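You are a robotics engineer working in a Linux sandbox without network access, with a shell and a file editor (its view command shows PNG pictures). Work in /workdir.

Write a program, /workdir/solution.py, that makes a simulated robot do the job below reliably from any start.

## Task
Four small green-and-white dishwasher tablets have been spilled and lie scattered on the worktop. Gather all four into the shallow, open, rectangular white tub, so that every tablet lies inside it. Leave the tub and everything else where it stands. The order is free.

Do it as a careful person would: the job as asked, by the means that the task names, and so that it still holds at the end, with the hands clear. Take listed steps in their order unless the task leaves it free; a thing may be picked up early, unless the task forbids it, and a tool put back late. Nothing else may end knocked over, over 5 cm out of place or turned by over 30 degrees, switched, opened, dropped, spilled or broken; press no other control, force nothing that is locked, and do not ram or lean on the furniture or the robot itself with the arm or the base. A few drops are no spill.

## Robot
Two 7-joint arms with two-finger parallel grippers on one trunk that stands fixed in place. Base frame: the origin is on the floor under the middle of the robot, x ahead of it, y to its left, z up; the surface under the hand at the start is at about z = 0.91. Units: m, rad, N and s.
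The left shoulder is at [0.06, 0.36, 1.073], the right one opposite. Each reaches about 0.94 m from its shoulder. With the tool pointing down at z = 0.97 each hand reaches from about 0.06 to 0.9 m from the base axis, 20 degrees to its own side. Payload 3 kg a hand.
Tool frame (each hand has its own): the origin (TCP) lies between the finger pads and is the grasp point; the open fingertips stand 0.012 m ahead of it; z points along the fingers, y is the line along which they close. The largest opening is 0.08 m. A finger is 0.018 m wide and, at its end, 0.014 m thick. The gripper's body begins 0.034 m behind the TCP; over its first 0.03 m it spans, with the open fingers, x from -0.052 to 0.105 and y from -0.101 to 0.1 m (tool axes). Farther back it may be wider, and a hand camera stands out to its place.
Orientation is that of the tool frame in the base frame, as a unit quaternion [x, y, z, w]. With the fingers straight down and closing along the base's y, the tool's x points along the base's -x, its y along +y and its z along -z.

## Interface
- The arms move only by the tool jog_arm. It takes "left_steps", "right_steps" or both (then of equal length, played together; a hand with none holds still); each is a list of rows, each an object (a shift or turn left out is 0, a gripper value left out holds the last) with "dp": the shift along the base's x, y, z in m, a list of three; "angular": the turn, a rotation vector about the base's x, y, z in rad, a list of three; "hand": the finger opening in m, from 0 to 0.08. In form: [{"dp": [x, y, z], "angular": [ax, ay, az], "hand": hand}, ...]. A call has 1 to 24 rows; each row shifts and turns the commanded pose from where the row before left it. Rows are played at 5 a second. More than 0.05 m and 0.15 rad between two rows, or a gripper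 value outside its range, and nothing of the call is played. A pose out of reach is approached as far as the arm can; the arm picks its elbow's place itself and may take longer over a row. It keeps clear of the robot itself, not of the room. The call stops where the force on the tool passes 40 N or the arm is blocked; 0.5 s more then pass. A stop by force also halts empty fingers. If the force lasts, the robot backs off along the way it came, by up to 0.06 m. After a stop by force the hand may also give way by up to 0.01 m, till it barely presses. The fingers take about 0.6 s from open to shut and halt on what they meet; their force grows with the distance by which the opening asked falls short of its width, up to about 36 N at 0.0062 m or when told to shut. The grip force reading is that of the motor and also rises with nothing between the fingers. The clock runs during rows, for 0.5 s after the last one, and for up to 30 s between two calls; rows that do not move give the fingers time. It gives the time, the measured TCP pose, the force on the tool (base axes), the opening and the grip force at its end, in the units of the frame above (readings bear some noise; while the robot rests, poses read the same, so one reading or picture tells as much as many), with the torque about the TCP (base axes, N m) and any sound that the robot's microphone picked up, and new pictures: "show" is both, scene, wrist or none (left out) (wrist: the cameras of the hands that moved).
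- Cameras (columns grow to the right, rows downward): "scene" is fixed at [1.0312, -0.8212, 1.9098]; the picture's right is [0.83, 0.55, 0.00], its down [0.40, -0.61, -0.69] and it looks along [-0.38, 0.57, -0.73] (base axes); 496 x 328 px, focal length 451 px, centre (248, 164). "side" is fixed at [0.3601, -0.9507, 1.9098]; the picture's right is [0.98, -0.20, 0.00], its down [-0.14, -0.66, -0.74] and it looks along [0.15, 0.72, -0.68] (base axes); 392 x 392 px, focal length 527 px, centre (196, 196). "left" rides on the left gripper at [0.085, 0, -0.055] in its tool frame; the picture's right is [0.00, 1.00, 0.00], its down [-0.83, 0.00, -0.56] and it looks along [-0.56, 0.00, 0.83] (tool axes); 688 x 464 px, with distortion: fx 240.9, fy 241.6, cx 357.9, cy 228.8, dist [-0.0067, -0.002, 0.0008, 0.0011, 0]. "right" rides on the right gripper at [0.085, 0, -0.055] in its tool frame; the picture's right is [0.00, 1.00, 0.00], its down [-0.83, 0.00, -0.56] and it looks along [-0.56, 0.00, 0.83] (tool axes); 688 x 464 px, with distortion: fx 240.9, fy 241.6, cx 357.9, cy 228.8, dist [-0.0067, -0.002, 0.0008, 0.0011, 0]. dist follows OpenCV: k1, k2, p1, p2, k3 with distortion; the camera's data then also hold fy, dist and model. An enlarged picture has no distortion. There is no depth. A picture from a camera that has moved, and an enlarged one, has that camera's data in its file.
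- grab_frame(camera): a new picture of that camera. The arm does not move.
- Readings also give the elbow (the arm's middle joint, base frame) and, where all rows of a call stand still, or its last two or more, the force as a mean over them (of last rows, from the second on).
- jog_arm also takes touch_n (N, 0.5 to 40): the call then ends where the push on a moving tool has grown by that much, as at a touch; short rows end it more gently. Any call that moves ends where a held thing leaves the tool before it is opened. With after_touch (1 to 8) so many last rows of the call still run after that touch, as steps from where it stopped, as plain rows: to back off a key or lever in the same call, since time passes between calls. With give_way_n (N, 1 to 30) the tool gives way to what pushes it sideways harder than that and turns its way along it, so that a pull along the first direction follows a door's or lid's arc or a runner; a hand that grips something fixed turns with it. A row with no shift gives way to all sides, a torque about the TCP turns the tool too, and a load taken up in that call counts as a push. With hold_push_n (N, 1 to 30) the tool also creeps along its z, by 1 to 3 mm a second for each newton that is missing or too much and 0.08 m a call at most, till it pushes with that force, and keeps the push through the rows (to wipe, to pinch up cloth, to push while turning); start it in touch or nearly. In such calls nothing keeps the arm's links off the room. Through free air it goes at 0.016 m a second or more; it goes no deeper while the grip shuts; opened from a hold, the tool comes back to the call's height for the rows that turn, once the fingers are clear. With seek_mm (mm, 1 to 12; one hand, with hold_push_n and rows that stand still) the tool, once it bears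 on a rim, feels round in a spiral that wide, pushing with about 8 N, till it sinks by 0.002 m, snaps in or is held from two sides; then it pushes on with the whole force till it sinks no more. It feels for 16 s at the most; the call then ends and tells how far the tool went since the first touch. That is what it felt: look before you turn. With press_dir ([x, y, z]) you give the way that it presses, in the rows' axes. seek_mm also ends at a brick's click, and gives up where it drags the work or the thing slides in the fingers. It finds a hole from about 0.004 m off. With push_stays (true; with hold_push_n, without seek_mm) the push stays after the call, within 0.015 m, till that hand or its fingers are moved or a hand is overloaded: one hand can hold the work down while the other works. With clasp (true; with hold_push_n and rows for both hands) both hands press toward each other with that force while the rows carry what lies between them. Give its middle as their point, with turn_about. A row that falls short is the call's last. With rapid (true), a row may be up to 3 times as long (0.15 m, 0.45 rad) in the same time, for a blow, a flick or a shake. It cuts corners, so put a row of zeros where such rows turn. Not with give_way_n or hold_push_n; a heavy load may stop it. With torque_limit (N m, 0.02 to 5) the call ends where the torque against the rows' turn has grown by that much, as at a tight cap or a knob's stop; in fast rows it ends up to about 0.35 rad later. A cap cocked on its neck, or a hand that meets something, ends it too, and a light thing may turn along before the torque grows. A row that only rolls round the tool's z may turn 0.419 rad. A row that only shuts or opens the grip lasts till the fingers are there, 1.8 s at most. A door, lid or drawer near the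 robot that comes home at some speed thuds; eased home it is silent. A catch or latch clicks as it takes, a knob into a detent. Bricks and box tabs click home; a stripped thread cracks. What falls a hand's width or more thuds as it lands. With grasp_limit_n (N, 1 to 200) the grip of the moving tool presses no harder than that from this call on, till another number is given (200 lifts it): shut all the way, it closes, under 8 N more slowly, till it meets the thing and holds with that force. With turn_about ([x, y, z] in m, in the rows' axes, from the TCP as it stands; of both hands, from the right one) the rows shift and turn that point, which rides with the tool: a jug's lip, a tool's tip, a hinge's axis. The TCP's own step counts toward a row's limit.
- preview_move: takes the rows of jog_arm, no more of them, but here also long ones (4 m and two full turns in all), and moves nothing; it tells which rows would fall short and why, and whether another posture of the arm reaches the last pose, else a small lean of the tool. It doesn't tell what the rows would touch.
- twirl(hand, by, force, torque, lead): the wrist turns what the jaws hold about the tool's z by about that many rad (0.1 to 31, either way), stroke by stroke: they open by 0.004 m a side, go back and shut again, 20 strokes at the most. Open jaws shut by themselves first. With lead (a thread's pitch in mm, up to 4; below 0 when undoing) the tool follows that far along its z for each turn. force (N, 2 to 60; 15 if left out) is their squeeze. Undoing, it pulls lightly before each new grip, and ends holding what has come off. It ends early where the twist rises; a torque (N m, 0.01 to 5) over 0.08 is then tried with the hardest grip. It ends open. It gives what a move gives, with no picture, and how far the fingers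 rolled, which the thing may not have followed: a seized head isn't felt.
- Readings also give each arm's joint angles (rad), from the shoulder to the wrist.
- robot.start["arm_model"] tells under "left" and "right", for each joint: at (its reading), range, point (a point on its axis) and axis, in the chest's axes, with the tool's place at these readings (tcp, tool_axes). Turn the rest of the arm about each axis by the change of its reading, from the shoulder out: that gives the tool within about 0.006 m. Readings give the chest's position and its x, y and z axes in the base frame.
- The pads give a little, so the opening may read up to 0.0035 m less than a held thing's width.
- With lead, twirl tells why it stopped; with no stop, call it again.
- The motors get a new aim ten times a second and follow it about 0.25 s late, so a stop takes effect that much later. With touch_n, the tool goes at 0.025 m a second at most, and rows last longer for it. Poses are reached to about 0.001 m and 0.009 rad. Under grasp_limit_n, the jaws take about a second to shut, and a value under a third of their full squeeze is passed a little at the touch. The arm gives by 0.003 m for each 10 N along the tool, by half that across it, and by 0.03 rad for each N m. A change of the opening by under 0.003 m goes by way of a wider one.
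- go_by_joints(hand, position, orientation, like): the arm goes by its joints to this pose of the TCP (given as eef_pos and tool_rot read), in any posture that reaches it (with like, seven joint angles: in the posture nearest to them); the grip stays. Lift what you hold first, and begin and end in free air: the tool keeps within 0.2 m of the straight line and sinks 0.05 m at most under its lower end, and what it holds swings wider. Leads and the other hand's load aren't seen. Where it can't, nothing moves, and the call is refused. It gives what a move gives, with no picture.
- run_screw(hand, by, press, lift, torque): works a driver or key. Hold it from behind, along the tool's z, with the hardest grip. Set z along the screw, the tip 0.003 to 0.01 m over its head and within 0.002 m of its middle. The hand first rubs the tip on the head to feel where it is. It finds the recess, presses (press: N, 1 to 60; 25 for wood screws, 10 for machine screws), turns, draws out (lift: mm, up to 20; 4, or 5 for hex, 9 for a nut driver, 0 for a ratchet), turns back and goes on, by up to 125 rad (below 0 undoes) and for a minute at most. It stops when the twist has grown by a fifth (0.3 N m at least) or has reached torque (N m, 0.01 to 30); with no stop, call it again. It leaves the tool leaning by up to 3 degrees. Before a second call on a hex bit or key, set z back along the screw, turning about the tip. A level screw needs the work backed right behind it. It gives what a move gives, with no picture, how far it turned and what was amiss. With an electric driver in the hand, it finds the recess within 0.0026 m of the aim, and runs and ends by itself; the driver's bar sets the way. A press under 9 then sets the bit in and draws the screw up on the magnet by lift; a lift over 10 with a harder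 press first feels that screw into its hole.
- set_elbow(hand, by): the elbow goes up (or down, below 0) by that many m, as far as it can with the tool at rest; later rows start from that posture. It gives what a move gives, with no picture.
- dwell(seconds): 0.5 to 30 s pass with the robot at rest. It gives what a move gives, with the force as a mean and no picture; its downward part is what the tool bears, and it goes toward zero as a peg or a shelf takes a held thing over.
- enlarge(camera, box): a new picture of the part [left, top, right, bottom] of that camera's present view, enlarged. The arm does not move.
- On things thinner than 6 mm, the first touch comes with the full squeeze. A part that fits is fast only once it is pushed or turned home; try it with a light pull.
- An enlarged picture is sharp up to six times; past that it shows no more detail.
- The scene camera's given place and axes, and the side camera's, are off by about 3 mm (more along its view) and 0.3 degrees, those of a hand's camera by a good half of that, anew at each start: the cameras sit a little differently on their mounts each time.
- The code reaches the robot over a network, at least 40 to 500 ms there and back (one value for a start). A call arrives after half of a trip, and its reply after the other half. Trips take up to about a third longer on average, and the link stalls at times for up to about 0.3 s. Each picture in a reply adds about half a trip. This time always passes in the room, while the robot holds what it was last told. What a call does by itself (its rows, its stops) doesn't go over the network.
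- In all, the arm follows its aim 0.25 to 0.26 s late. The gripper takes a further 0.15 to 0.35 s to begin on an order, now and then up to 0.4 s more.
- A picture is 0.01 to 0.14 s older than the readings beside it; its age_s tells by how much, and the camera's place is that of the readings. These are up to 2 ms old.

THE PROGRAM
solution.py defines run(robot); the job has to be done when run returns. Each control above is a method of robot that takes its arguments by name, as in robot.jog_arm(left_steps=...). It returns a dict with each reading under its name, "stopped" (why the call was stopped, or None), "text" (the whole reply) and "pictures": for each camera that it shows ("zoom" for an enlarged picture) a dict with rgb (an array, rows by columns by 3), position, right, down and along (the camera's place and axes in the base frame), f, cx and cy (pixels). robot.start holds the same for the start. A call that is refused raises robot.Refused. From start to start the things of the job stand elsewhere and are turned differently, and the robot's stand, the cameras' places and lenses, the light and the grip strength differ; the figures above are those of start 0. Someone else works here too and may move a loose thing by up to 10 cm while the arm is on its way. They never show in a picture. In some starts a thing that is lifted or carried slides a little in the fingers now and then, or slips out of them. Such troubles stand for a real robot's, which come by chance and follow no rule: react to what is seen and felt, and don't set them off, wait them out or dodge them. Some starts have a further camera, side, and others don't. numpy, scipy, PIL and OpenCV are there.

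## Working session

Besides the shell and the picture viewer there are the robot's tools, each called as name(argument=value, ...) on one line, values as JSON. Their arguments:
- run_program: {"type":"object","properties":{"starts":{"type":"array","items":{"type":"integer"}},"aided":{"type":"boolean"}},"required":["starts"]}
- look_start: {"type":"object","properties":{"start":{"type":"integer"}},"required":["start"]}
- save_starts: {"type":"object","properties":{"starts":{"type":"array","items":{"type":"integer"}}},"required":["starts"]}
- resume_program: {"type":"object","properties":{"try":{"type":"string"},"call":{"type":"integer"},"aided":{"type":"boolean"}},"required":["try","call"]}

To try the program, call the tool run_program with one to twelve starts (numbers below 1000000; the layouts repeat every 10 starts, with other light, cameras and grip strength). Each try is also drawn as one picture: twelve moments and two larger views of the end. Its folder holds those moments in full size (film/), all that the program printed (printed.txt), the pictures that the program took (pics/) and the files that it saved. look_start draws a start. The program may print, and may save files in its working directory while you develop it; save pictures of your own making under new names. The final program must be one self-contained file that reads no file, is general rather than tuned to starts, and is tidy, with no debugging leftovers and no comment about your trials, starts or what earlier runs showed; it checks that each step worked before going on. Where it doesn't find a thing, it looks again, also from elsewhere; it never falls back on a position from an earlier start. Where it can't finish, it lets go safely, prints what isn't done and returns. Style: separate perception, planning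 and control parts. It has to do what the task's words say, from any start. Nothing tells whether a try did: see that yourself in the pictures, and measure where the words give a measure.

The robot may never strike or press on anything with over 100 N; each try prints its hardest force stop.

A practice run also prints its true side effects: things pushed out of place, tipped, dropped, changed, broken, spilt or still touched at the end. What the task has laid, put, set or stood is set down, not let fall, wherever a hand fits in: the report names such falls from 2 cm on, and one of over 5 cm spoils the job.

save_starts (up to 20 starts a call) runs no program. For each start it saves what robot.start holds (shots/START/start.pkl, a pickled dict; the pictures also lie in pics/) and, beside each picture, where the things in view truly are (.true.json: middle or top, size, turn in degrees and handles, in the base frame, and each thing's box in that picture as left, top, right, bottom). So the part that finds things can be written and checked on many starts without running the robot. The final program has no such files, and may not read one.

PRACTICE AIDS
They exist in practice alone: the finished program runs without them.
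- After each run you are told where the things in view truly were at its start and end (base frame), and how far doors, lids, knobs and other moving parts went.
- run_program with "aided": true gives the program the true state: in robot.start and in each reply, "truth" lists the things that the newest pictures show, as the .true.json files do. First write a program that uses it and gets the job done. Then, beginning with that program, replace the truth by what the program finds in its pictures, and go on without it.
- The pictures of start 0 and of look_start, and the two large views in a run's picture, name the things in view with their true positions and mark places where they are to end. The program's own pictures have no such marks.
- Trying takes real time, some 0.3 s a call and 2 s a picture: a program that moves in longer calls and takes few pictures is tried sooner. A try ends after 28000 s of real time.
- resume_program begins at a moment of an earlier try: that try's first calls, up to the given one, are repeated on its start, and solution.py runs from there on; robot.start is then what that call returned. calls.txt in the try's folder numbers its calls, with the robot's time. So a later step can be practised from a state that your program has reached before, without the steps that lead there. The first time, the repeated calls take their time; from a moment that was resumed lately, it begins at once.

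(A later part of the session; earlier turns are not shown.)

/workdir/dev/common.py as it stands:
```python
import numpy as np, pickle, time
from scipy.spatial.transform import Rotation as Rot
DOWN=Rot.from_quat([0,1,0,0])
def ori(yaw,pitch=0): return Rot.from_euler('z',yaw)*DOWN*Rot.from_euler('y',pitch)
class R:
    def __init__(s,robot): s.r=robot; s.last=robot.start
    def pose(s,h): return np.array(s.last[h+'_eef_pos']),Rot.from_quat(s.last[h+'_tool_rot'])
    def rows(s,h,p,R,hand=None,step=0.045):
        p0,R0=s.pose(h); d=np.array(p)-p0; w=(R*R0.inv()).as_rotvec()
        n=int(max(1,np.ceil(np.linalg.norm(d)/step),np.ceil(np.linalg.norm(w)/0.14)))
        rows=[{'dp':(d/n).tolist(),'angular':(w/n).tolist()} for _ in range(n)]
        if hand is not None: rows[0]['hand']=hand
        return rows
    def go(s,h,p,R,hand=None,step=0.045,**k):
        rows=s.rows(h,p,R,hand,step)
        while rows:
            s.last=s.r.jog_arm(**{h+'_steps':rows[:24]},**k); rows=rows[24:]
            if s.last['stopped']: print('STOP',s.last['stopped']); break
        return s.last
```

run_program(starts=[0,1,2,3,4,5,6,7,8,9], aided=true)

```text
start 0: the program ran to its end; ended at 12 s after 6 calls; force stops 0; side effects: none; picture: runs/003_start0/film.png
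truly, at the start (base frame, m): dishwasher tablet middle [0.804, -0.283, 0.917], turned -134.0 degrees; tablet tub middle [0.773, 0.059, 0.93], turned 114.0 degrees; dishwasher tablet middle [0.516, -0.255, 0.917], turned -99.0 degrees; dishwasher tablet middle [0.617, 0.076, 0.917], turned -176.0 degrees; dishwasher tablet middle [0.449, -0.055, 0.917], turned 50.0 degrees; tumbler middle [0.685, 0.215, 0.956], turned -90.0 degrees; mug middle [0.688, 0.325, 0.965], turned -150.0 degrees; cereal bowl middle [0.84, 0.31, 0.944], turned -90.0 degrees
truly, at the end (base frame, m): dishwasher tablet middle [0.804, -0.283, 0.917], turned -134.0 degrees; tablet tub middle [0.773, 0.059, 0.93], turned 114.0 degrees; dishwasher tablet middle [0.516, -0.255, 0.917], turned -99.0 degrees; dishwasher tablet middle [0.617, 0.076, 0.917], turned -176.0 degrees; dishwasher tablet middle [0.449, -0.055, 0.917], turned 50.0 degrees; tumbler middle [0.685, 0.215, 0.956], turned -90.0 degrees; mug middle [0.688, 0.325, 0.965], turned -150.0 degrees
truly, parts that move: kettle switch turns from 0 (shut) to 14 (open) degrees: 0 at the start, 0 to 0 on the way, 0 at the end; dial turns from 0 (shut) to 355 (open) degrees: 0 at the start, 0 to 0 on the way, 0 at the end

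start 1: the program ran to its end; ended at 10 s after 6 calls; force stops 0; side effects: none; picture: runs/003_start1/film.png
truly, at the start (base frame, m): dishwasher tablet middle [0.607, -0.313, 0.917], turned 165.0 degrees; tablet tub middle [0.673, -0.026, 0.93], turned -177.0 degrees; dishwasher tablet middle [0.653, -0.256, 0.917], turned 44.0 degrees; dishwasher tablet middle [0.392, -0.129, 0.917], turned -139.0 degrees; dishwasher tablet middle [0.391, 0.254, 0.917], turned -150.0 degrees; tumbler middle [0.635, 0.165, 0.956], turned -90.0 degrees; mug middle [0.638, 0.275, 0.965], turned -150.0 degrees; cereal bowl middle [0.79, 0.26, 0.944], turned -90.0 degrees; measuring jug middle [0.675, 0.435, 0.982], turned -130.0 degrees; spray bottle trigger middle [1.002, 0.199, 1.135], turned to -0.0 degrees (shut 0.0, open 20.0)
truly, at the end (base frame, m): dishwasher tablet middle [0.607, -0.313, 0.917], turned 165.0 degrees; tablet tub middle [0.673, -0.026, 0.93], turned -177.0 degrees; dishwasher tablet middle [0.653, -0.256, 0.917], turned 44.0 degrees; dishwasher tablet middle [0.392, -0.129, 0.917], turned -139.0 degrees; dishwasher tablet middle [0.391, 0.254, 0.917], turned -150.0 degrees; tumbler middle [0.635, 0.165, 0.956], turned -90.0 degrees; mug middle [0.638, 0.275, 0.965], turned -150.0 degrees
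truly, parts that move: spray bottle trigger turns from 0 (shut) to 20 (open) degrees: -0 at the start, -0 to -0 on the way, -0 at the end; dial turns from 0 (shut) to 355 (open) degrees: 0 at the start, 0 to 0 on the way, 0 at the end; kettle switch turns from 0 (shut) to 14 (open) degrees: 0 at the start, 0 to 0 on the way, 0 at the end; kettle lid turns from 0 (shut) to 82 (open) degrees: -0 at the start, -0 to -0 on the way, -0 at the end

start 2: the program ran to its end; ended at 13 s after 6 calls; force stops 0; side effects: none; picture: runs/003_start2/film.png
truly, at the start (base frame, m): dishwasher tablet middle [0.612, -0.291, 0.917], turned -101.0 degrees; tablet tub middle [0.699, 0.019, 0.93], turned 107.0 degrees; dishwasher tablet middle [0.387, 0.007, 0.917], turned -70.0 degrees; dishwasher tablet middle [0.503, 0.02, 0.917], turned -147.0 degrees; dishwasher tablet middle [0.42, 0.112, 0.917], turned -27.0 degrees; tumbler middle [0.635, 0.165, 0.956], turned -90.0 degrees; mug middle [0.638, 0.275, 0.965], turned -150.0 degrees; measuring jug middle [0.675, 0.435, 0.982], turned -130.0 degrees; cereal bowl middle [0.79, 0.26, 0.944], turned -90.0 degrees
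truly, at the end (base frame, m): dishwasher tablet middle [0.612, -0.291, 0.917], turned -101.0 degrees; tablet tub middle [0.699, 0.019, 0.93], turned 107.0 degrees; dishwasher tablet middle [0.387, 0.007, 0.917], turned -70.0 degrees; dishwasher tablet middle [0.503, 0.02, 0.917], turned -147.0 degrees; dishwasher tablet middle [0.42, 0.112, 0.917], turned -27.0 degrees; tumbler middle [0.635, 0.165, 0.956], turned -90.0 degrees; mug middle [0.638, 0.275, 0.965], turned -150.0 degrees
truly, parts that move: dial turns from 0 (shut) to 355 (open) degrees: 0 at the start, 0 to 0 on the way, 0 at the end; kettle switch turns from 0 (shut) to 14 (open) degrees: 0 at the start, 0 to 0 on the way, 0 at the end

start 3: the program ran to its end; ended at 13 s after 6 calls; force stops 0; side effects: none; picture: runs/003_start3/film.png
truly, at the start (base frame, m): dishwasher tablet middle [0.777, -0.274, 0.917], turned 124.0 degrees; tablet tub middle [0.631, -0.058, 0.93], turned -163.0 degrees; dishwasher tablet middle [0.606, -0.285, 0.917], turned 11.0 degrees; dishwasher tablet middle [0.392, 0.091, 0.917], turned -174.0 degrees; dishwasher tablet middle [0.424, 0.211, 0.917], turned 156.0 degrees; tumbler middle [0.685, 0.215, 0.956], turned -90.0 degrees; mug middle [0.688, 0.325, 0.965], turned -150.0 degrees; cereal bowl middle [0.84, 0.31, 0.944], turned -90.0 degrees; measuring jug middle [0.725, 0.485, 0.982], turned -130.0 degrees
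truly, at the end (base frame, m): dishwasher tablet middle [0.777, -0.274, 0.917], turned 124.0 degrees; tablet tub middle [0.631, -0.058, 0.93], turned -163.0 degrees; dishwasher tablet middle [0.606, -0.285, 0.917], turned 11.0 degrees; dishwasher tablet middle [0.392, 0.091, 0.917], turned -174.0 degrees; dishwasher tablet middle [0.424, 0.211, 0.917], turned 156.0 degrees; tumbler middle [0.685, 0.215, 0.956], turned -90.0 degrees; mug middle [0.688, 0.325, 0.965], turned -150.0 degrees
truly, parts that move: kettle switch turns from 0 (shut) to 14 (open) degrees: 0 at the start, 0 to 0 on the way, 0 at the end; dial turns from 0 (shut) to 355 (open) degrees: 0 at the start, 0 to 0 on the way, 0 at the end

start 4: the program ran to its end; ended at 13 s after 6 calls; force stops 0; side effects: none; picture: runs/003_start4/film.png
truly, at the start (base frame, m): dishwasher tablet middle [0.618, -0.076, 0.917], turned 156.0 degrees; tablet tub middle [0.759, 0.028, 0.93], turned 138.0 degrees; dishwasher tablet middle [0.712, -0.187, 0.917], turned -78.0 degrees; dishwasher tablet middle [0.529, 0.059, 0.917], turned 64.0 degrees; dishwasher tablet middle [0.405, 0.263, 0.917], turned -80.0 degrees; mug middle [0.688, 0.325, 0.965], turned -150.0 degrees; tumbler middle [0.685, 0.215, 0.956], turned -90.0 degrees; measuring jug middle [0.725, 0.485, 0.982], turned -130.0 degrees
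truly, at the end (base frame, m): dishwasher tablet middle [0.618, -0.076, 0.917], turned 156.0 degrees; tablet tub middle [0.759, 0.028, 0.93], turned 138.0 degrees; dishwasher tablet middle [0.712, -0.187, 0.917], turned -78.0 degrees; dishwasher tablet middle [0.529, 0.059, 0.917], turned 64.0 degrees; dishwasher tablet middle [0.405, 0.263, 0.917], turned -80.0 degrees; tumbler middle [0.685, 0.215, 0.956], turned -90.0 degrees; mug middle [0.688, 0.325, 0.965], turned -150.0 degrees
truly, parts that move: kettle switch turns from 0 (shut) to 14 (open) degrees: 0 at the start, 0 to 0 on the way, 0 at the end; dial turns from 0 (shut) to 355 (open) degrees: 0 at the start, 0 to 0 on the way, 0 at the end

start 5: the program ran to its end; ended at 10 s after 6 calls; force stops 0; side effects: none; picture: runs/003_start5/film.png
truly, at the start (base frame, m): dishwasher tablet middle [0.778, -0.175, 0.917], turned -105.0 degrees; tablet tub middle [0.67, -0.076, 0.93], turned -172.0 degrees; dishwasher tablet middle [0.546, -0.212, 0.917], turned 92.0 degrees; dishwasher tablet middle [0.487, -0.147, 0.917], turned -11.0 degrees; dishwasher tablet middle [0.506, -0.082, 0.917], turned 66.0 degrees; tumbler middle [0.635, 0.165, 0.956], turned -90.0 degrees; mug middle [0.638, 0.275, 0.965], turned -150.0 degrees; cereal bowl middle [0.79, 0.26, 0.944], turned -90.0 degrees; measuring jug middle [0.675, 0.435, 0.982], turned -130.0 degrees
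truly, at the end (base frame, m): dishwasher tablet middle [0.778, -0.175, 0.917], turned -105.0 degrees; tablet tub middle [0.67, -0.076, 0.93], turned -172.0 degrees; dishwasher tablet middle [0.546, -0.212, 0.917], turned 92.0 degrees; dishwasher tablet middle [0.487, -0.147, 0.917], turned -11.0 degrees; dishwasher tablet middle [0.506, -0.082, 0.917], turned 66.0 degrees; tumbler middle [0.635, 0.165, 0.956], turned -90.0 degrees; mug middle [0.638, 0.275, 0.965], turned -150.0 degrees
truly, parts that move: dial turns from 0 (shut) to 355 (open) degrees: 0 at the start, 0 to 0 on the way, 0 at the end; kettle switch turns from 0 (shut) to 14 (open) degrees: 0 at the start, 0 to 0 on the way, 0 at the end; kettle lid turns from 0 (shut) to 82 (open) degrees: -0 at the start, -0 to -0 on the way, -0 at the end

start 6: the program ran to its end; ended at 13 s after 6 calls; force stops 0; side effects: none; picture: runs/003_start6/film.png
truly, at the start (base frame, m): dishwasher tablet middle [0.797, -0.049, 0.917], turned -177.0 degrees; tablet tub middle [0.586, 0.025, 0.93], turned 68.0 degrees; dishwasher tablet middle [0.497, -0.228, 0.917], turned 54.0 degrees; dishwasher tablet middle [0.414, 0.302, 0.917], turned -22.0 degrees; dishwasher tablet middle [0.362, -0.016, 0.917], turned -80.0 degrees; tumbler middle [0.635, 0.265, 0.956], turned -90.0 degrees; mug middle [0.638, 0.375, 0.965], turned -150.0 degrees; mug middle [0.651, -0.351, 0.772], turned 29.0 degrees; cereal bowl middle [0.79, 0.36, 0.944], turned -90.0 degrees; measuring jug middle [0.675, 0.535, 0.982], turned -130.0 degrees
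truly, at the end (base frame, m): dishwasher tablet middle [0.797, -0.049, 0.917], turned -177.0 degrees; tablet tub middle [0.586, 0.025, 0.93], turned 68.0 degrees; dishwasher tablet middle [0.497, -0.228, 0.917], turned 54.0 degrees; dishwasher tablet middle [0.414, 0.302, 0.917], turned -22.0 degrees; dishwasher tablet middle [0.362, -0.016, 0.917], turned -80.0 degrees; tumbler middle [0.635, 0.265, 0.956], turned -90.0 degrees; mug middle [0.638, 0.375, 0.965], turned -150.0 degrees
truly, parts that move: kettle switch turns from 0 (shut) to 14 (open) degrees: 0 at the start, 0 to 0 on the way, 0 at the end; spray boost button slides from 0 (shut) to 2 (open) mm: -0 at the start, -0 to -0 on the way, -0 at the end; spray head slides from 0 (shut) to 70 (open) mm: -0 at the start, -0 to -0 on the way, -0 at the end

start 7: the program ran to its end; ended at 12 s after 6 calls; force stops 0; side effects: none; picture: runs/003_start7/film.png
truly, at the start (base frame, m): dishwasher tablet middle [0.745, -0.308, 0.917], turned -14.0 degrees; tablet tub middle [0.687, 0.046, 0.93], turned 77.0 degrees; dishwasher tablet middle [0.729, -0.152, 0.917], turned -117.0 degrees; dishwasher tablet middle [0.537, 0.155, 0.917], turned -171.0 degrees; dishwasher tablet middle [0.567, 0.297, 0.917], turned 136.0 degrees; mug middle [0.688, 0.325, 0.965], turned -150.0 degrees; tumbler middle [0.685, 0.215, 0.956], turned -90.0 degrees; measuring jug middle [0.725, 0.485, 0.982], turned -130.0 degrees; cereal bowl middle [0.84, 0.31, 0.944], turned -90.0 degrees
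truly, at the end (base frame, m): dishwasher tablet middle [0.745, -0.308, 0.917], turned -14.0 degrees; tablet tub middle [0.687, 0.046, 0.93], turned 77.0 degrees; dishwasher tablet middle [0.729, -0.152, 0.917], turned -117.0 degrees; dishwasher tablet middle [0.537, 0.155, 0.917], turned -171.0 degrees; dishwasher tablet middle [0.567, 0.297, 0.917], turned 136.0 degrees; tumbler middle [0.685, 0.215, 0.956], turned -90.0 degrees; mug middle [0.688, 0.325, 0.965], turned -150.0 degrees
truly, parts that move: kettle switch turns from 0 (shut) to 14 (open) degrees: 0 at the start, 0 to 0 on the way, 0 at the end; dial turns from 0 (shut) to 355 (open) degrees: 0 at the start, 0 to 0 on the way, 0 at the end

start 8: the program ran to its end; ended at 13 s after 6 calls; force stops 0; side effects: none; picture: runs/003_start8/film.png
truly, at the start (base frame, m): dishwasher tablet middle [0.608, -0.296, 0.917], turned 144.0 degrees; tablet tub middle [0.771, 0.014, 0.93], turned -51.0 degrees; dishwasher tablet middle [0.524, -0.149, 0.917], turned -143.0 degrees; dishwasher tablet middle [0.484, 0.0, 0.917], turned -171.0 degrees; dishwasher tablet middle [0.405, -0.002, 0.917], turned -85.0 degrees; tumbler middle [0.685, 0.215, 0.956], turned -90.0 degrees; mug middle [0.688, 0.325, 0.965], turned -150.0 degrees; cereal bowl middle [0.84, 0.31, 0.944], turned -90.0 degrees; measuring jug middle [0.725, 0.485, 0.982], turned -130.0 degrees
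truly, at the end (base frame, m): dishwasher tablet middle [0.608, -0.296, 0.917], turned 144.0 degrees; tablet tub middle [0.771, 0.014, 0.93], turned -51.0 degrees; dishwasher tablet middle [0.524, -0.149, 0.917], turned -143.0 degrees; dishwasher tablet middle [0.484, 0.0, 0.917], turned -171.0 degrees; dishwasher tablet middle [0.405, -0.002, 0.917], turned -85.0 degrees; tumbler middle [0.685, 0.215, 0.956], turned -90.0 degrees; mug middle [0.688, 0.325, 0.965], turned -150.0 degrees
truly, parts that move: kettle switch turns from 0 (shut) to 14 (open) degrees: 0 at the start, 0 to 0 on the way, 0 at the end; dial turns from 0 (shut) to 355 (open) degrees: 0 at the start, 0 to 0 on the way, 0 at the end

start 9: the program ran to its end; ended at 12 s after 6 calls; force stops 0; side effects: none; picture: runs/003_start9/film.png
truly, at the start (base frame, m): dishwasher tablet middle [0.796, -0.251, 0.917], turned -178.0 degrees; tablet tub middle [0.664, -0.034, 0.93], turned 177.0 degrees; dishwasher tablet middle [0.726, -0.209, 0.917], turned -12.0 degrees; dishwasher tablet middle [0.526, -0.07, 0.917], turned -120.0 degrees; dishwasher tablet middle [0.707, 0.11, 0.917], turned 164.0 degrees; tumbler middle [0.685, 0.215, 0.956], turned -90.0 degrees; mug middle [0.688, 0.325, 0.965], turned -150.0 degrees
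truly, at the end (base frame, m): dishwasher tablet middle [0.796, -0.251, 0.917], turned -178.0 degrees; tablet tub middle [0.664, -0.034, 0.93], turned 177.0 degrees; dishwasher tablet middle [0.726, -0.209, 0.917], turned -12.0 degrees; dishwasher tablet middle [0.526, -0.07, 0.917], turned -120.0 degrees; dishwasher tablet middle [0.707, 0.11, 0.917], turned 164.0 degrees; tumbler middle [0.685, 0.215, 0.956], turned -90.0 degrees; mug middle [0.688, 0.325, 0.965], turned -150.0 degrees
truly, parts that move: kettle switch turns from 0 (shut) to 14 (open) degrees: 0 at the start, 0 to 0 on the way, 0 at the end; dial turns from 0 (shut) to 355 (open) degrees: 0 at the start, 0 to 0 on the way, 0 at the end
```

```bash
cd /workdir; cat > /tmp/c.py <<'E'
import pickle,numpy as np,cv2
rows=[]
for i,k,cam in [(7,3,'left'),(9,4,'left'),(8,2,'right')]:
    st,out=pickle.load(open(f'runs/003_start{i}/survey.pkl','rb'))
    im=out[k]['pictures'][cam]['rgb']
    L=np.log(cv2.GaussianBlur(im.astype(np.float32),(0,0),1.0)+4)
    g=L[...,1]-(L[...,0]+L[...,2])/2; b=L[...,2]-L[...,0]
    g-=np.median(g[:200,200:]); b-=np.median(b[:200,200:])
    v=lambda a,s: cv2.applyColorMap(np.clip(128+a*127/s,0,255).astype(np.uint8),cv2.COLORMAP_JET)
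    rows.append(np.hstack([im[...,::-1],v(g,0.06),v(b,0.12)])[:400])
cv2.imwrite('/tmp/c.png',np.vstack(rows))
E
python3 /tmp/c.py
```

```text
(no output)
```

View /tmp/c.png

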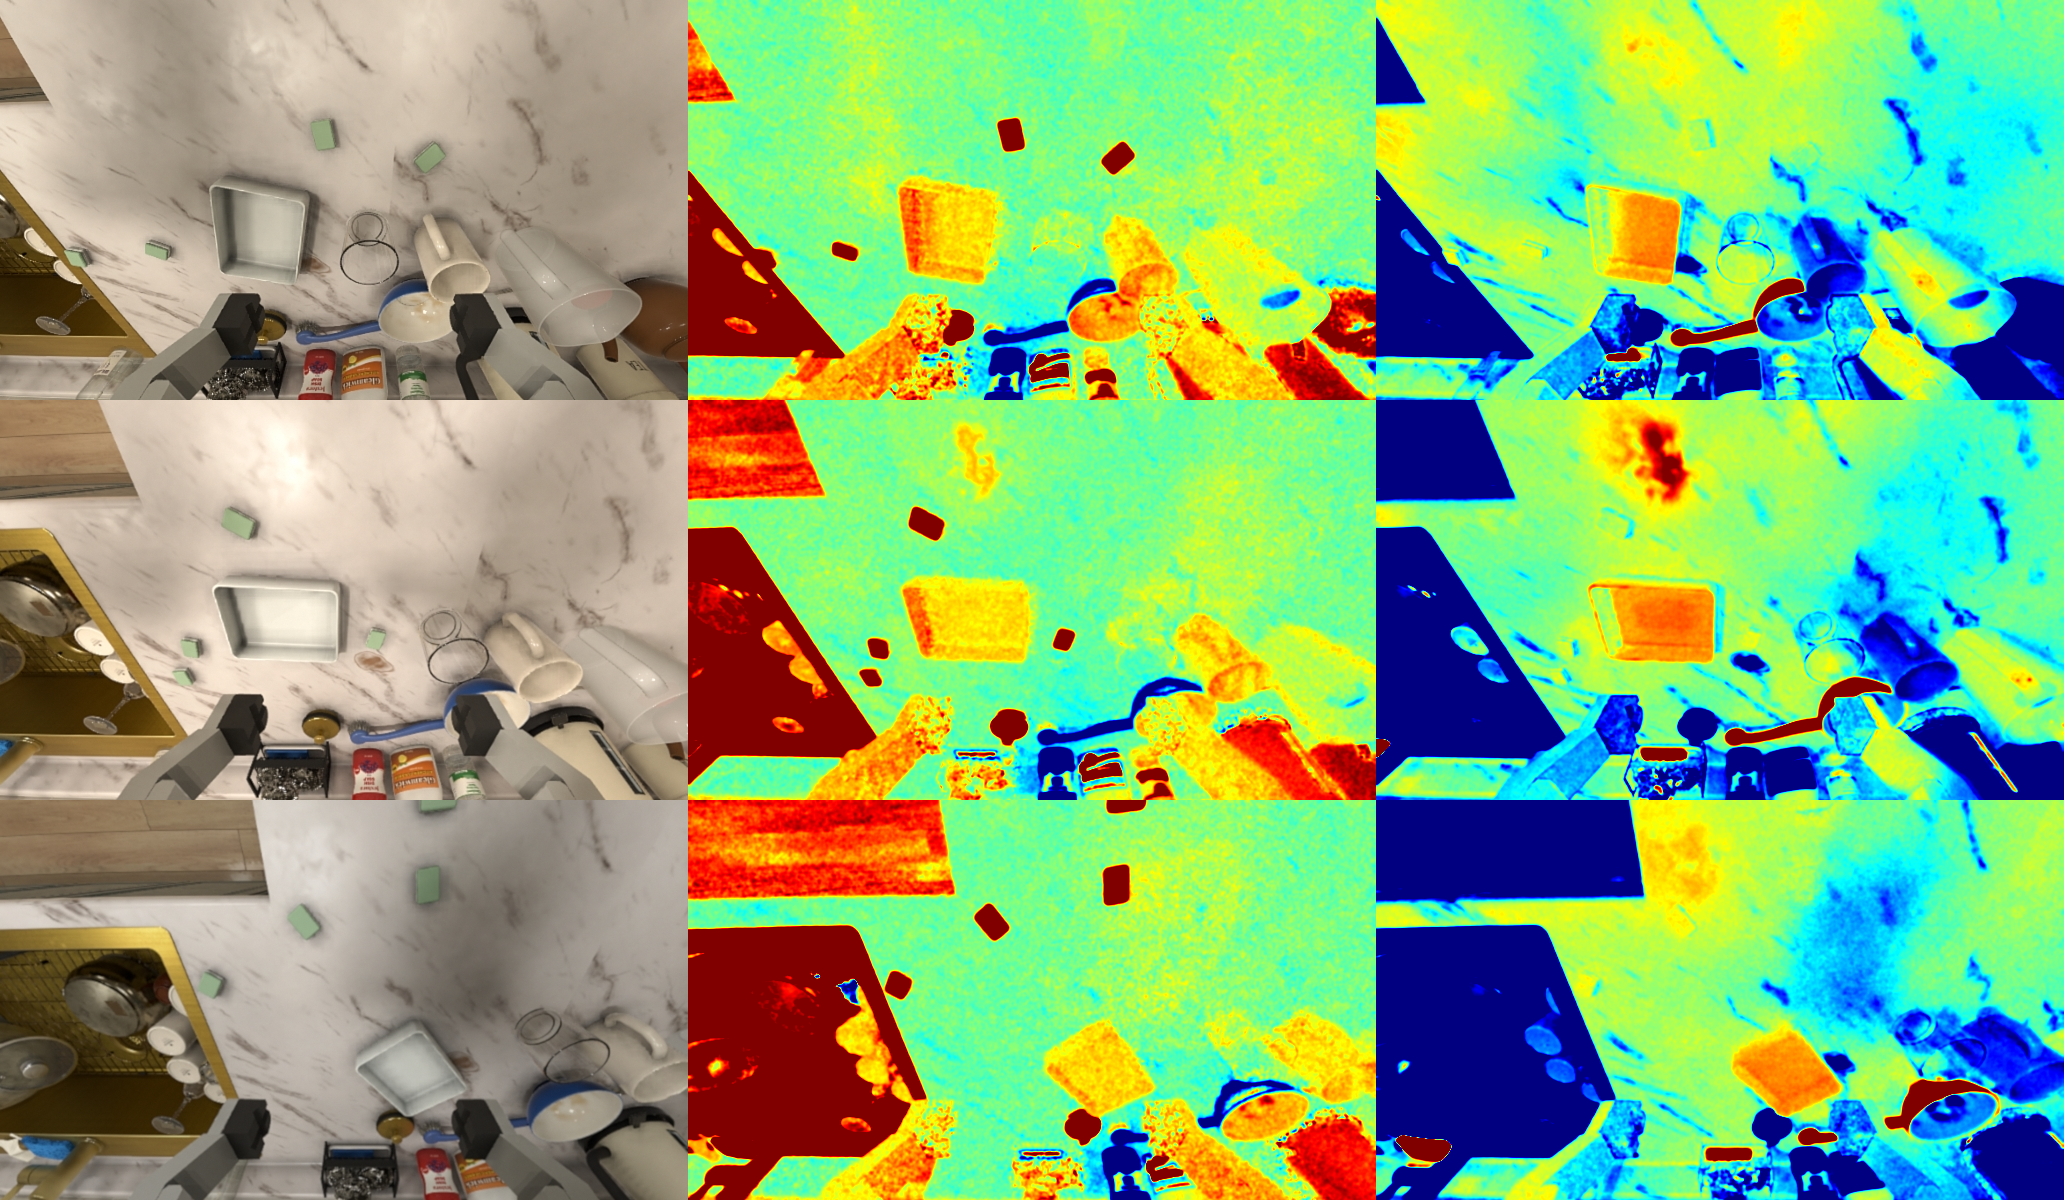

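```bash
cd /workdir; cat > /tmp/s.py <<'E'
import pickle,numpy as np,cv2,time,sys
def K(c): return np.array([[c['f'],0,c['cx']],[0,c.get('fy',c['f']),c['cy']],[0,0,1]])
def prep(c):
    im=cv2.undistort(c['rgb'],K(c),np.array(c['dist'],float))
    L=np.log(im.astype(np.float32).mean(2)+20)
    d=cv2.GaussianBlur(L,(0,0),0.9)-cv2.GaussianBlur(L,(0,0),2.5)
    d=d/np.sqrt(cv2.GaussianBlur(d*d,(0,0),3)+0.006**2)
    m=np.ones(L.shape,np.float32); m[:4]=0;m[:,:6]=0;m[:,-6:]=0; m[400:]=0
    cv2.fillConvexPoly(m,np.array([[205,285],[280,285],[280,365],[200,420],[80,420]]),0)
    cv2.fillConvexPoly(m,np.array([[435,285],[510,285],[635,420],[515,420],[435,365]]),0)
    return d*m,m,K(c)@np.hstack([np.array([c['right'],c['down'],c['along']]),-np.array([c['right'],c['down'],c['along']])@c['position'][:,None]])
res=0.002; x0,y0,nx,ny=0.25,-0.55,390,600
def sweep(cams):
    V=[prep(c) for c in cams]; zs=np.arange(0.89,1.12,0.003); S=[]
    for z in zs:
        G=np.array([[0,res,x0],[res,0,y0],[0,0,z],[0,0,1]])
        s=0;q=0;n=0
        for d,m,P in V:
            w=cv2.warpPerspective(d,P@G,(ny,nx),flags=cv2.WARP_INVERSE_MAP|cv2.INTER_LINEAR)
            s=s+w;q=q+w*w;n=n+cv2.warpPerspective(m,P@G,(ny,nx),flags=cv2.WARP_INVERSE_MAP|cv2.INTER_NEAREST)
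        B=lambda a: cv2.GaussianBlur(a,(0,0),2.5)
        c=B(s*s-q)/(B((n-1)*(q+0.1*n))+1e-3)
        S.append(np.where(n>=4,c,0))
    return zs,np.array(S)
ims=[]
for i in [7,9]:
    st,out=pickle.load(open(f'runs/003_start{i}/survey.pkl','rb'))
    for o in out:
        for cam in ['left','right']:
            c=o['pictures'][cam]; P=prep(c)[2]; p=P@[0.56,-0.12,0.91,1]; u,v=(p[:2]/p[2]).astype(int)
            m=np.median(c['rgb'][v-8:v+8,u-8:u+8].reshape(-1,3),0); print(m,end=' ')
        print()
    row=[]
    for cam in ['left','right']:
        t=time.time(); zs,S=sweep([o['pictures'][cam] for o in out]); print(time.time()-t, zs[np.argmax((S>0.6).sum((1,2)))],(S>0.6).sum((1,2))[4:10])
        H=np.where(S>0.5,zs[:,None,None],0).max(0)
        im=cv2.applyColorMap(np.clip((H-0.89)/0.2*255,0,255).astype(np.uint8),cv2.COLORMAP_TURBO); im[H==0]=0
        row.append(cv2.resize(im,None,fx=1.4,fy=1.4,interpolation=cv2.INTER_NEAREST))
    ims.append(np.hstack(row))
cv2.imwrite('/tmp/s.png',np.vstack(ims))
E
python3 /tmp/s.py
```

```text
[220. 205. 186.] [222. 194. 169.] 
[221. 207. 188.] [226. 199. 174.] 
[232. 218. 199.] [214. 188. 165.] 
[174. 161. 144.] [155. 133. 114.] 
[191. 177. 160.] [183. 159. 138.] 
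[209. 194. 176.] [219. 191. 167.] 
1.852806806564331 0.911 [ 9824 16178 29179 37865 34394 22342]
2.616304874420166 0.911 [13083 24089 33018 33337 25322 19232]
[243. 227. 208.] [205.5 202.  189. ] 
[245. 229. 213.] [237. 234. 221.] 
[244. 231. 216.] [222. 220. 208.] 
[197. 182. 164.] [161. 155. 143.] 
[221. 203. 185.] [194. 188. 174.] 
[250. 233. 215.] [220. 216. 203.] 
2.380765438079834 0.911 [10912 18232 31025 38302 34234 23594]
2.2971646785736084 0.908 [20922 29526 34045 30312 22380 16116]
```

View /tmp/s.png

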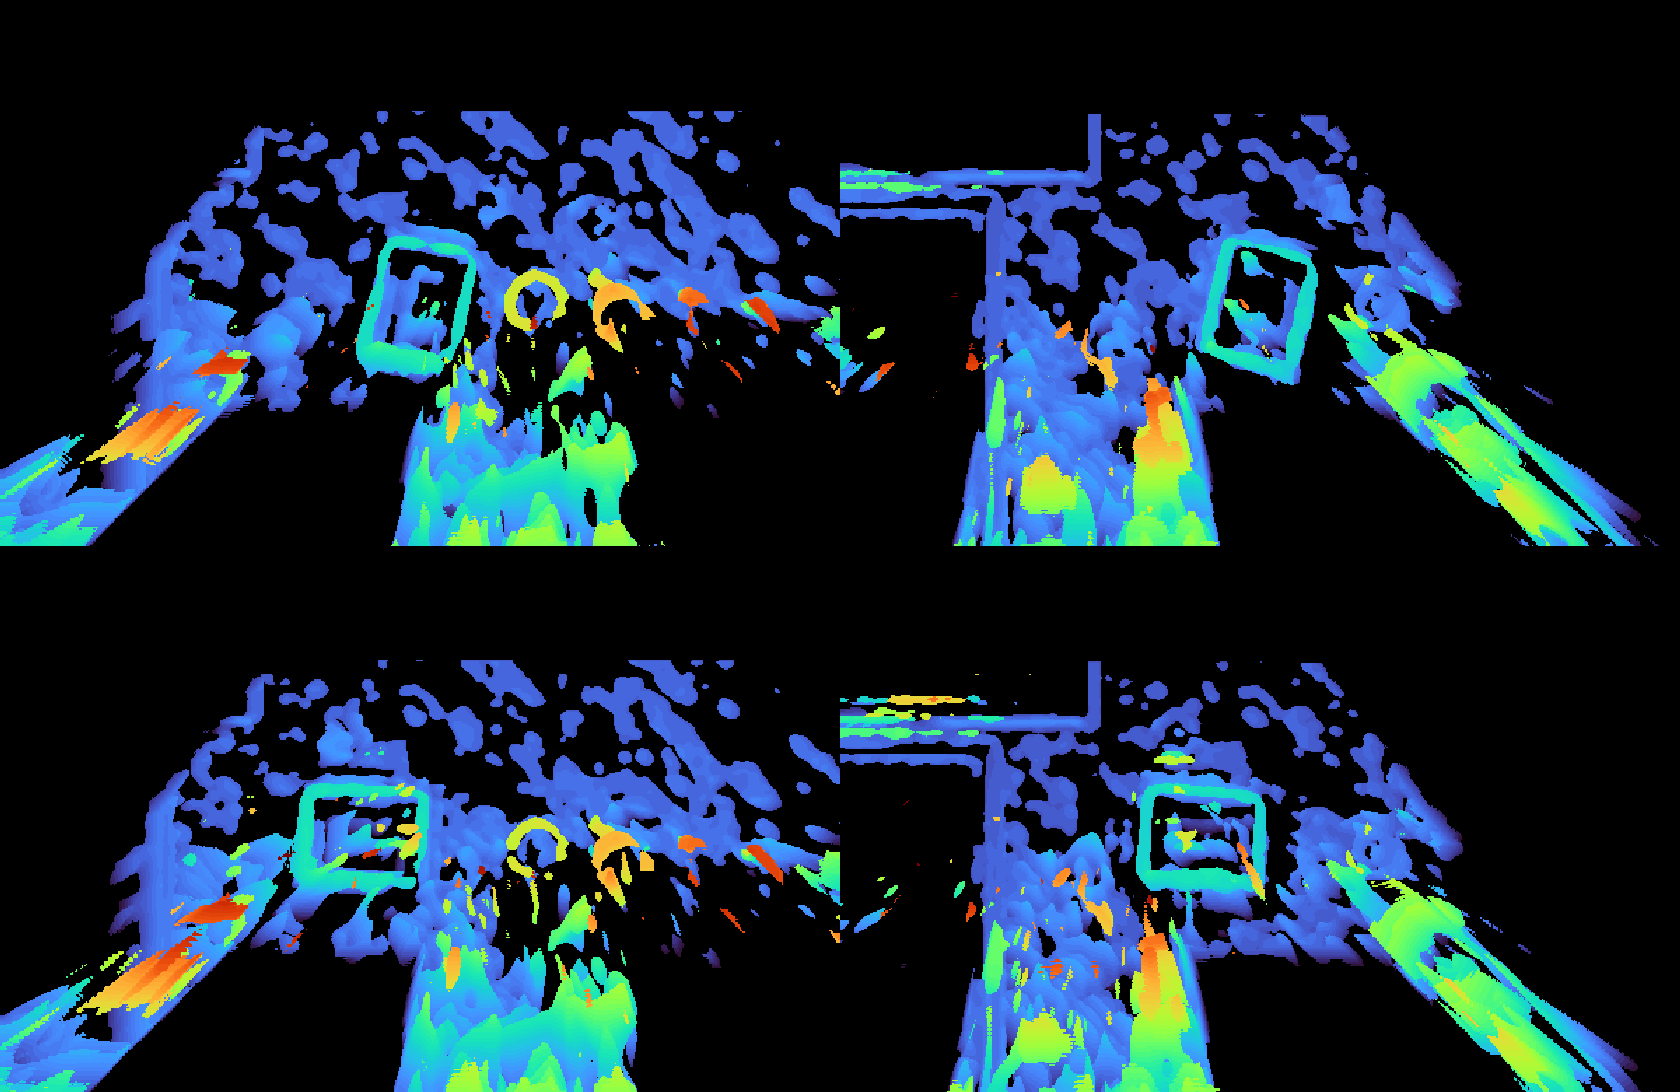

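```bash
cd /workdir; df -h . | tail -1; cat dev/common.py > solution.py; cat >> solution.py <<'E'
def O(yaw,lean): return Rot.from_euler('z',yaw)*Rot.from_euler('y',-lean)*DOWN
def both(r,pl,pr,lean):
    a=r.rows('left',pl,O(0,lean)); b=r.rows('right',pr,O(0,lean)); n=max(len(a),len(b))
    def st(rows):
        k=len(rows)/n
        return [{'dp':[k*x for x in rows[0]['dp']],'angular':[k*x for x in rows[0]['angular']]}]*n+[{}]
    r.last=r.r.jog_arm(left_steps=st(a),right_steps=st(b),show='wrist')
    if r.last['stopped']: print(r.last['stopped'])
    return r.last
def run(robot):
    r=R(robot); out=[]
    for a in np.arange(12)*np.pi/6:
        c,s=np.cos(a),np.sin(a)
        x,y,z=0.51-0.15*c,0.13*s,1.19+0.04*c
        out.append(both(r,[x,y+0.2,z],[x,y-0.2,z],np.radians(8+4*c)))
    pickle.dump((robot.start,out),open('survey.pkl','wb'))
    both(r,[0.4,0.48,1.15],[0.4,-0.48,1.15],0)
    T=out[0]['truth']; tub=[t for t in T if t['name']=='tablet tub'][0]; tabs=[t for t in T if t['name']=='dishwasher tablet' and t['centre'][1]<-0.05 and t['centre'][0]<0.78]
    log=[]; h='right'; f=open('log.txt','w')
    def L(n):
        l=r.last; log.append((n,l)); print(n,l['clock'],l[h+'_eef_pos'],l[h+'_ft_force'],l[h+'_opening'],l[h+'_finger_force'],l['stopped'],[k for k in l if 'sound' in k or 'hear' in k],file=f)
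    for k,t in enumerate(tabs[:2]):
        x,y,_=t['centre']; yaw=np.radians((t['yaw']+70)%180-70)
        r.go(h,[x,y,1.07],O(yaw,0),hand=0.05); r.go(h,[x,y,1.0],O(yaw,0),step=0.02,show='wrist');L('hover')
        r.go(h,[x,y,0.924],O(yaw,0),touch_n=4,show='wrist');L('down')
        r.last=robot.jog_arm(right_steps=[{'hand':0.0}],grasp_limit_n=20);L('shut')
        r.go(h,[x,y,0.978],O(yaw,0),step=0.02,show='wrist');L('lift')
        a=np.radians(tub['yaw']+90); x,y=np.array(tub['centre'][:2])+(k-0.5)*0.06*np.array([np.cos(a),np.sin(a)]); yaw=(a+1)%np.pi-1
        r.go(h,[x,y,0.978],O(yaw,0),step=0.025,show='wrist');L('over')
        r.go(h,[x,y,0.938],O(yaw,0),touch_n=3);L('in')
        r.go(h,[x,y,0.92],O(yaw,0),step=0.002,touch_n=3,show='wrist');L('set')
        r.last=robot.jog_arm(right_steps=[{'hand':0.036}]);L('open')
        r.go(h,[x,y,1.06],O(yaw,0),step=0.02,show='wrist');L('up')
    f.close(); pickle.dump(log,open('close.pkl','wb'))
E
```

```text
/dev/vda        252G  1.7G   80G   3% /
```

run_program(starts=[11,13,15,17,19], aided=true)

```text
start 11: the program ran to its end; ended at 81 s after 33 calls; force stops 0; side effects: none; picture: runs/004_start11/film.png
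truly, at the start (base frame, m): dishwasher tablet middle [0.607, -0.313, 0.917], turned 165.0 degrees; tablet tub middle [0.673, -0.026, 0.93], turned -177.0 degrees; dishwasher tablet middle [0.653, -0.256, 0.917], turned 44.0 degrees; dishwasher tablet middle [0.392, -0.129, 0.917], turned -139.0 degrees; dishwasher tablet middle [0.391, 0.254, 0.917], turned -150.0 degrees; tumbler middle [0.635, 0.165, 0.956], turned -90.0 degrees; mug middle [0.638, 0.275, 0.965], turned -150.0 degrees; cereal bowl middle [0.79, 0.26, 0.944], turned -90.0 degrees; measuring jug middle [0.675, 0.435, 0.982], turned -130.0 degrees; wide unit top drawer middle [0.546, 0.042, 0.729], slid to 0.0 (shut 0.0, open 0.42)
truly, at the end (base frame, m): dishwasher tablet middle [0.67, 0.005, 0.921], turned -87.0 degrees; tablet tub middle [0.673, -0.026, 0.93], turned -177.0 degrees; dishwasher tablet middle [0.677, -0.057, 0.921], turned 92.0 degrees; dishwasher tablet middle [0.392, -0.129, 0.917], turned -139.0 degrees; dishwasher tablet middle [0.391, 0.254, 0.917], turned -150.0 degrees; sink stopper middle [0.885, -0.05, 0.938], turned -90.0 degrees; tumbler middle [0.635, 0.165, 0.956], turned -90.0 degrees; dish brush middle [0.9, 0.13, 0.93], turned -84.0 degrees; measuring jug middle [0.675, 0.435, 0.982], turned -130.0 degrees; mug middle [0.638, 0.275, 0.965], turned -150.0 degrees; cereal bowl middle [0.79, 0.26, 0.944], turned -90.0 degrees; steel scourer middle [1.02, -0.142, 1.01]; steel scourer middle [1.019, -0.092, 0.97]; wide unit top drawer middle [0.546, 0.042, 0.729], slid to 0.0 (shut 0.0, open 0.42); sponge caddy middle [1.021, -0.127, 0.954], turned -90.0 degrees; dish soap middle [1.025, 0.055, 1.022], turned -90.0 degrees
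truly, parts that move: wide unit top drawer slides from 0 (shut) to 420 (open) mm: 0 at the start, 0 to 0 on the way, 0 at the end; dial turns from 0 (shut) to 355 (open) degrees: 0 at the start, 0 to 0 on the way, 0 at the end; kettle switch turns from 0 (shut) to 14 (open) degrees: 0 at the start, 0 to 0 on the way, 0 at the end; kettle lid turns from 0 (shut) to 82 (open) degrees: -0 at the start, -0 to -0 on the way, -0 at the end; spray bottle trigger turns from 0 (shut) to 20 (open) degrees: -0 at the start, -0 to -0 on the way, -0 at the end
STOP stopped in row 7 (right hand): the force on the tool changed by as much as was asked; the commanded pose now lies on the row's line, as far along as the tool got
STOP stopped in row 7 (right hand): the force on the tool changed by as much as was asked; the commanded pose now lies on the row's line, as far along as the tool got

start 13: the program ran to its end; ended at 87 s after 33 calls; force stops 0; side effects: none; picture: runs/004_start13/film.png
truly, at the start (base frame, m): dishwasher tablet middle [0.777, -0.274, 0.917], turned 124.0 degrees; tablet tub middle [0.631, -0.058, 0.93], turned -163.0 degrees; dishwasher tablet middle [0.606, -0.285, 0.917], turned 11.0 degrees; dishwasher tablet middle [0.392, 0.091, 0.917], turned -174.0 degrees; dishwasher tablet middle [0.424, 0.211, 0.917], turned 156.0 degrees; tumbler middle [0.685, 0.215, 0.956], turned -90.0 degrees; mug middle [0.688, 0.325, 0.965], turned -150.0 degrees; cereal bowl middle [0.84, 0.31, 0.944], turned -90.0 degrees; measuring jug middle [0.725, 0.485, 0.982], turned -130.0 degrees; dish brush middle [0.95, 0.18, 0.93], turned -84.0 degrees
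truly, at the end (base frame, m): dishwasher tablet middle [0.623, -0.03, 0.921], turned -72.0 degrees; tablet tub middle [0.631, -0.058, 0.93], turned -163.0 degrees; dishwasher tablet middle [0.641, -0.087, 0.921], turned 107.0 degrees; dishwasher tablet middle [0.392, 0.091, 0.917], turned -174.0 degrees; dishwasher tablet middle [0.424, 0.211, 0.917], turned 156.0 degrees; tumbler middle [0.685, 0.215, 0.956], turned -90.0 degrees; sink stopper middle [0.935, 0.0, 0.938], turned -90.0 degrees; measuring jug middle [0.725, 0.485, 0.982], turned -130.0 degrees; wide unit top drawer middle [0.596, 0.092, 0.729], slid to 0.0 (shut 0.0, open 0.42); mug middle [0.688, 0.325, 0.965], turned -150.0 degrees; dish brush middle [0.95, 0.18, 0.93], turned -84.0 degrees; mug middle [0.701, -0.401, 0.772], turned 29.0 degrees; steel scourer middle [1.07, -0.092, 1.01]; steel scourer middle [1.07, -0.122, 0.97]; steel scourer middle [1.069, -0.042, 0.97]; sponge caddy middle [1.071, -0.077, 0.954], turned -90.0 degrees
truly, parts that move: kettle switch turns from 0 (shut) to 14 (open) degrees: 0 at the start, 0 to 0 on the way, 0 at the end; spray bottle trigger turns from 0 (shut) to 20 (open) degrees: -0 at the start, -0 to -0 on the way, -0 at the end; kettle lid turns from 0 (shut) to 82 (open) degrees: -0 at the start, -0 to -0 on the way, -0 at the end; wide unit top drawer slides from 0 (shut) to 420 (open) mm: 0 at the start, 0 to 0 on the way, 0 at the end
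STOP stopped in row 9 (right hand): the force on the tool changed by as much as was asked; the commanded pose now lies on the row's line, as far along as the tool got
STOP stopped in row 8 (right hand): the force on the tool changed by as much as was asked; the commanded pose now lies on the row's line, as far along as the tool got

start 15: the program ran to its end; ended at 69 s after 33 calls; force stops 0; side effects: none; picture: runs/004_start15/film.png
truly, at the start (base frame, m): dishwasher tablet middle [0.778, -0.175, 0.917], turned -105.0 degrees; tablet tub middle [0.67, -0.076, 0.93], turned -172.0 degrees; dishwasher tablet middle [0.546, -0.212, 0.917], turned 92.0 degrees; dishwasher tablet middle [0.487, -0.147, 0.917], turned -11.0 degrees; dishwasher tablet middle [0.506, -0.082, 0.917], turned 66.0 degrees; tumbler middle [0.635, 0.165, 0.956], turned -90.0 degrees; mug middle [0.638, 0.275, 0.965], turned -150.0 degrees
truly, at the end (base frame, m): dishwasher tablet middle [0.667, -0.047, 0.921], turned -83.0 degrees; tablet tub middle [0.67, -0.075, 0.93], turned -171.0 degrees; dishwasher tablet middle [0.674, -0.106, 0.921], turned 98.0 degrees; dishwasher tablet middle [0.487, -0.147, 0.917], turned -11.0 degrees; dishwasher tablet middle [0.506, -0.082, 0.917], turned 66.0 degrees; sink stopper middle [0.885, -0.05, 0.938], turned -90.0 degrees; tumbler middle [0.635, 0.165, 0.956], turned -90.0 degrees; measuring jug middle [0.675, 0.435, 0.982], turned -130.0 degrees; dish brush middle [0.9, 0.13, 0.93], turned -84.0 degrees; steel scourer middle [1.02, -0.142, 1.01]; steel scourer middle [1.019, -0.092, 0.97]; sponge caddy middle [1.021, -0.127, 0.954], turned -90.0 degrees; steel scourer middle [1.02, -0.172, 0.97]; blue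 scouring pad middle [1.018, -0.143, 0.925]; drip tray middle [1.018, -0.127, 0.92], turned -90.0 degrees; mug middle [0.638, 0.275, 0.965], turned -150.0 degrees
truly, parts that move: dial turns from 0 (shut) to 355 (open) degrees: 0 at the start, 0 to 0 on the way, 0 at the end; kettle switch turns from 0 (shut) to 14 (open) degrees: 0 at the start, 0 to 0 on the way, 0 at the end; kettle lid turns from 0 (shut) to 82 (open) degrees: -0 at the start, -0 to -0 on the way, -0 at the end; spray bottle trigger turns from 0 (shut) to 20 (open) degrees: -0 at the start, -0 to -0 on the way, -0 at the end; wide unit top drawer slides from 0 (shut) to 420 (open) mm: 0 at the start, 0 to 0 on the way, 0 at the end
STOP stopped in row 8 (right hand): the force on the tool changed by as much as was asked; the commanded pose now lies on the row's line, as far along as the tool got
STOP stopped in row 7 (right hand): the force on the tool changed by as much as was asked; the commanded pose now lies on the row's line, as far along as the tool got

start 17: the program ran to its end; ended at 69 s after 33 calls; force stops 0; side effects: none; picture: runs/004_start17/film.png
truly, at the start (base frame, m): dishwasher tablet middle [0.745, -0.308, 0.917], turned -14.0 degrees; tablet tub middle [0.687, 0.046, 0.93], turned 77.0 degrees; dishwasher tablet middle [0.729, -0.152, 0.917], turned -117.0 degrees; dishwasher tablet middle [0.537, 0.155, 0.917], turned -171.0 degrees; dishwasher tablet middle [0.567, 0.297, 0.917], turned 136.0 degrees; tumbler middle [0.685, 0.215, 0.956], turned -90.0 degrees; mug middle [0.688, 0.325, 0.965], turned -150.0 degrees; mug middle [0.701, -0.401, 0.772], turned 29.0 degrees; cereal bowl middle [0.84, 0.31, 0.944], turned -90.0 degrees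; measuring jug middle [0.725, 0.485, 0.982], turned -130.0 degrees
truly, at the end (base frame, m): dishwasher tablet middle [0.718, 0.04, 0.921], turned -13.0 degrees; tablet tub middle [0.687, 0.046, 0.93], turned 77.0 degrees; dishwasher tablet middle [0.657, 0.053, 0.921], turned 167.0 degrees; dishwasher tablet middle [0.537, 0.155, 0.917], turned -171.0 degrees; dishwasher tablet middle [0.567, 0.297, 0.917], turned 136.0 degrees; tumbler middle [0.685, 0.215, 0.956], turned -90.0 degrees; mug middle [0.688, 0.325, 0.965], turned -150.0 degrees; sink stopper middle [0.935, 0.0, 0.938], turned -90.0 degrees; dish brush middle [0.95, 0.18, 0.93], turned -84.0 degrees; cereal bowl middle [0.84, 0.31, 0.944], turned -90.0 degrees; wide unit top drawer middle [0.596, 0.092, 0.729], slid to 0.0 (shut 0.0, open 0.42); measuring jug middle [0.725, 0.485, 0.982], turned -130.0 degrees; dish soap middle [1.075, 0.105, 1.022], turned -90.0 degrees; steel scourer middle [1.069, -0.042, 0.97]; steel scourer middle [1.07, -0.093, 1.01]; spray bottle middle [1.065, 0.215, 1.045], turned -70.0 degrees
truly, parts that move: kettle switch turns from 0 (shut) to 14 (open) degrees: 0 at the start, 0 to 0 on the way, 0 at the end; dial turns from 0 (shut) to 355 (open) degrees: 0 at the start, 0 to 0 on the way, 0 at the end; kettle lid turns from 0 (shut) to 82 (open) degrees: -0 at the start, -0 to -0 on the way, -0 at the end; wide unit top drawer slides from 0 (shut) to 420 (open) mm: 0 at the start, 0 to 0 on the way, 0 at the end
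STOP stopped in row 8 (right hand): the force on the tool changed by as much as was asked; the commanded pose now lies on the row's line, as far along as the tool got
STOP stopped in row 7 (right hand): the force on the tool changed by as much as was asked; the commanded pose now lies on the row's line, as far along as the tool got

start 19: the program ran to its end; ended at 67 s after 33 calls; force stops 0; side effects: none; picture: runs/004_start19/film.png
truly, at the start (base frame, m): dishwasher tablet middle [0.796, -0.251, 0.917], turned -178.0 degrees; tablet tub middle [0.664, -0.034, 0.93], turned 177.0 degrees; dishwasher tablet middle [0.726, -0.209, 0.917], turned -12.0 degrees; dishwasher tablet middle [0.526, -0.07, 0.917], turned -120.0 degrees; dishwasher tablet middle [0.707, 0.11, 0.917], turned 164.0 degrees; tumbler middle [0.685, 0.215, 0.956], turned -90.0 degrees; mug middle [0.688, 0.325, 0.965], turned -150.0 degrees; cereal bowl middle [0.84, 0.31, 0.944], turned -90.0 degrees; measuring jug middle [0.725, 0.485, 0.982], turned -130.0 degrees; dish brush middle [0.95, 0.18, 0.93], turned -84.0 degrees
truly, at the end (base frame, m): dishwasher tablet middle [0.796, -0.251, 0.917], turned -178.0 degrees; tablet tub middle [0.664, -0.034, 0.93], turned 177.0 degrees; dishwasher tablet middle [0.665, -0.005, 0.921], turned 87.0 degrees; dishwasher tablet middle [0.662, -0.065, 0.921], turned -93.0 degrees; dishwasher tablet middle [0.707, 0.11, 0.917], turned 164.0 degrees; tumbler middle [0.685, 0.215, 0.956], turned -90.0 degrees; sink stopper middle [0.935, 0.0, 0.938], turned -90.0 degrees; wide unit top drawer middle [0.596, 0.092, 0.729], slid to 0.0 (shut 0.0, open 0.42); measuring jug middle [0.725, 0.485, 0.982], turned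 -130.0 degrees; dish brush middle [0.95, 0.18, 0.93], turned -84.0 degrees; mug middle [0.688, 0.325, 0.965], turned -150.0 degrees; steel scourer middle [1.07, -0.093, 1.01]; steel scourer middle [1.069, -0.042, 0.97]; steel scourer middle [1.07, -0.122, 0.97]; sponge caddy middle [1.07, -0.077, 0.954], turned -90.0 degrees; blue scouring pad middle [1.067, -0.093, 0.925]
truly, parts that move: kettle switch turns from 0 (shut) to 14 (open) degrees: 0 at the start, 0 to 0 on the way, 0 at the end; spray bottle trigger turns from 0 (shut) to 20 (open) degrees: -0 at the start, -0 to -0 on the way, -0 at the end; kettle lid turns from 0 (shut) to 82 (open) degrees: -0 at the start, -0 to -0 on the way, -0 at the end; wide unit top drawer slides from 0 (shut) to 420 (open) mm: 0 at the start, 0 to 0 on the way, 0 at the end
STOP stopped in row 7 (right hand): the force on the tool changed by as much as was asked; the commanded pose now lies on the row's line, as far along as the tool got
STOP stopped in row 7 (right hand): the force on the tool changed by as much as was asked; the commanded pose now lies on the row's line, as far along as the tool got
```

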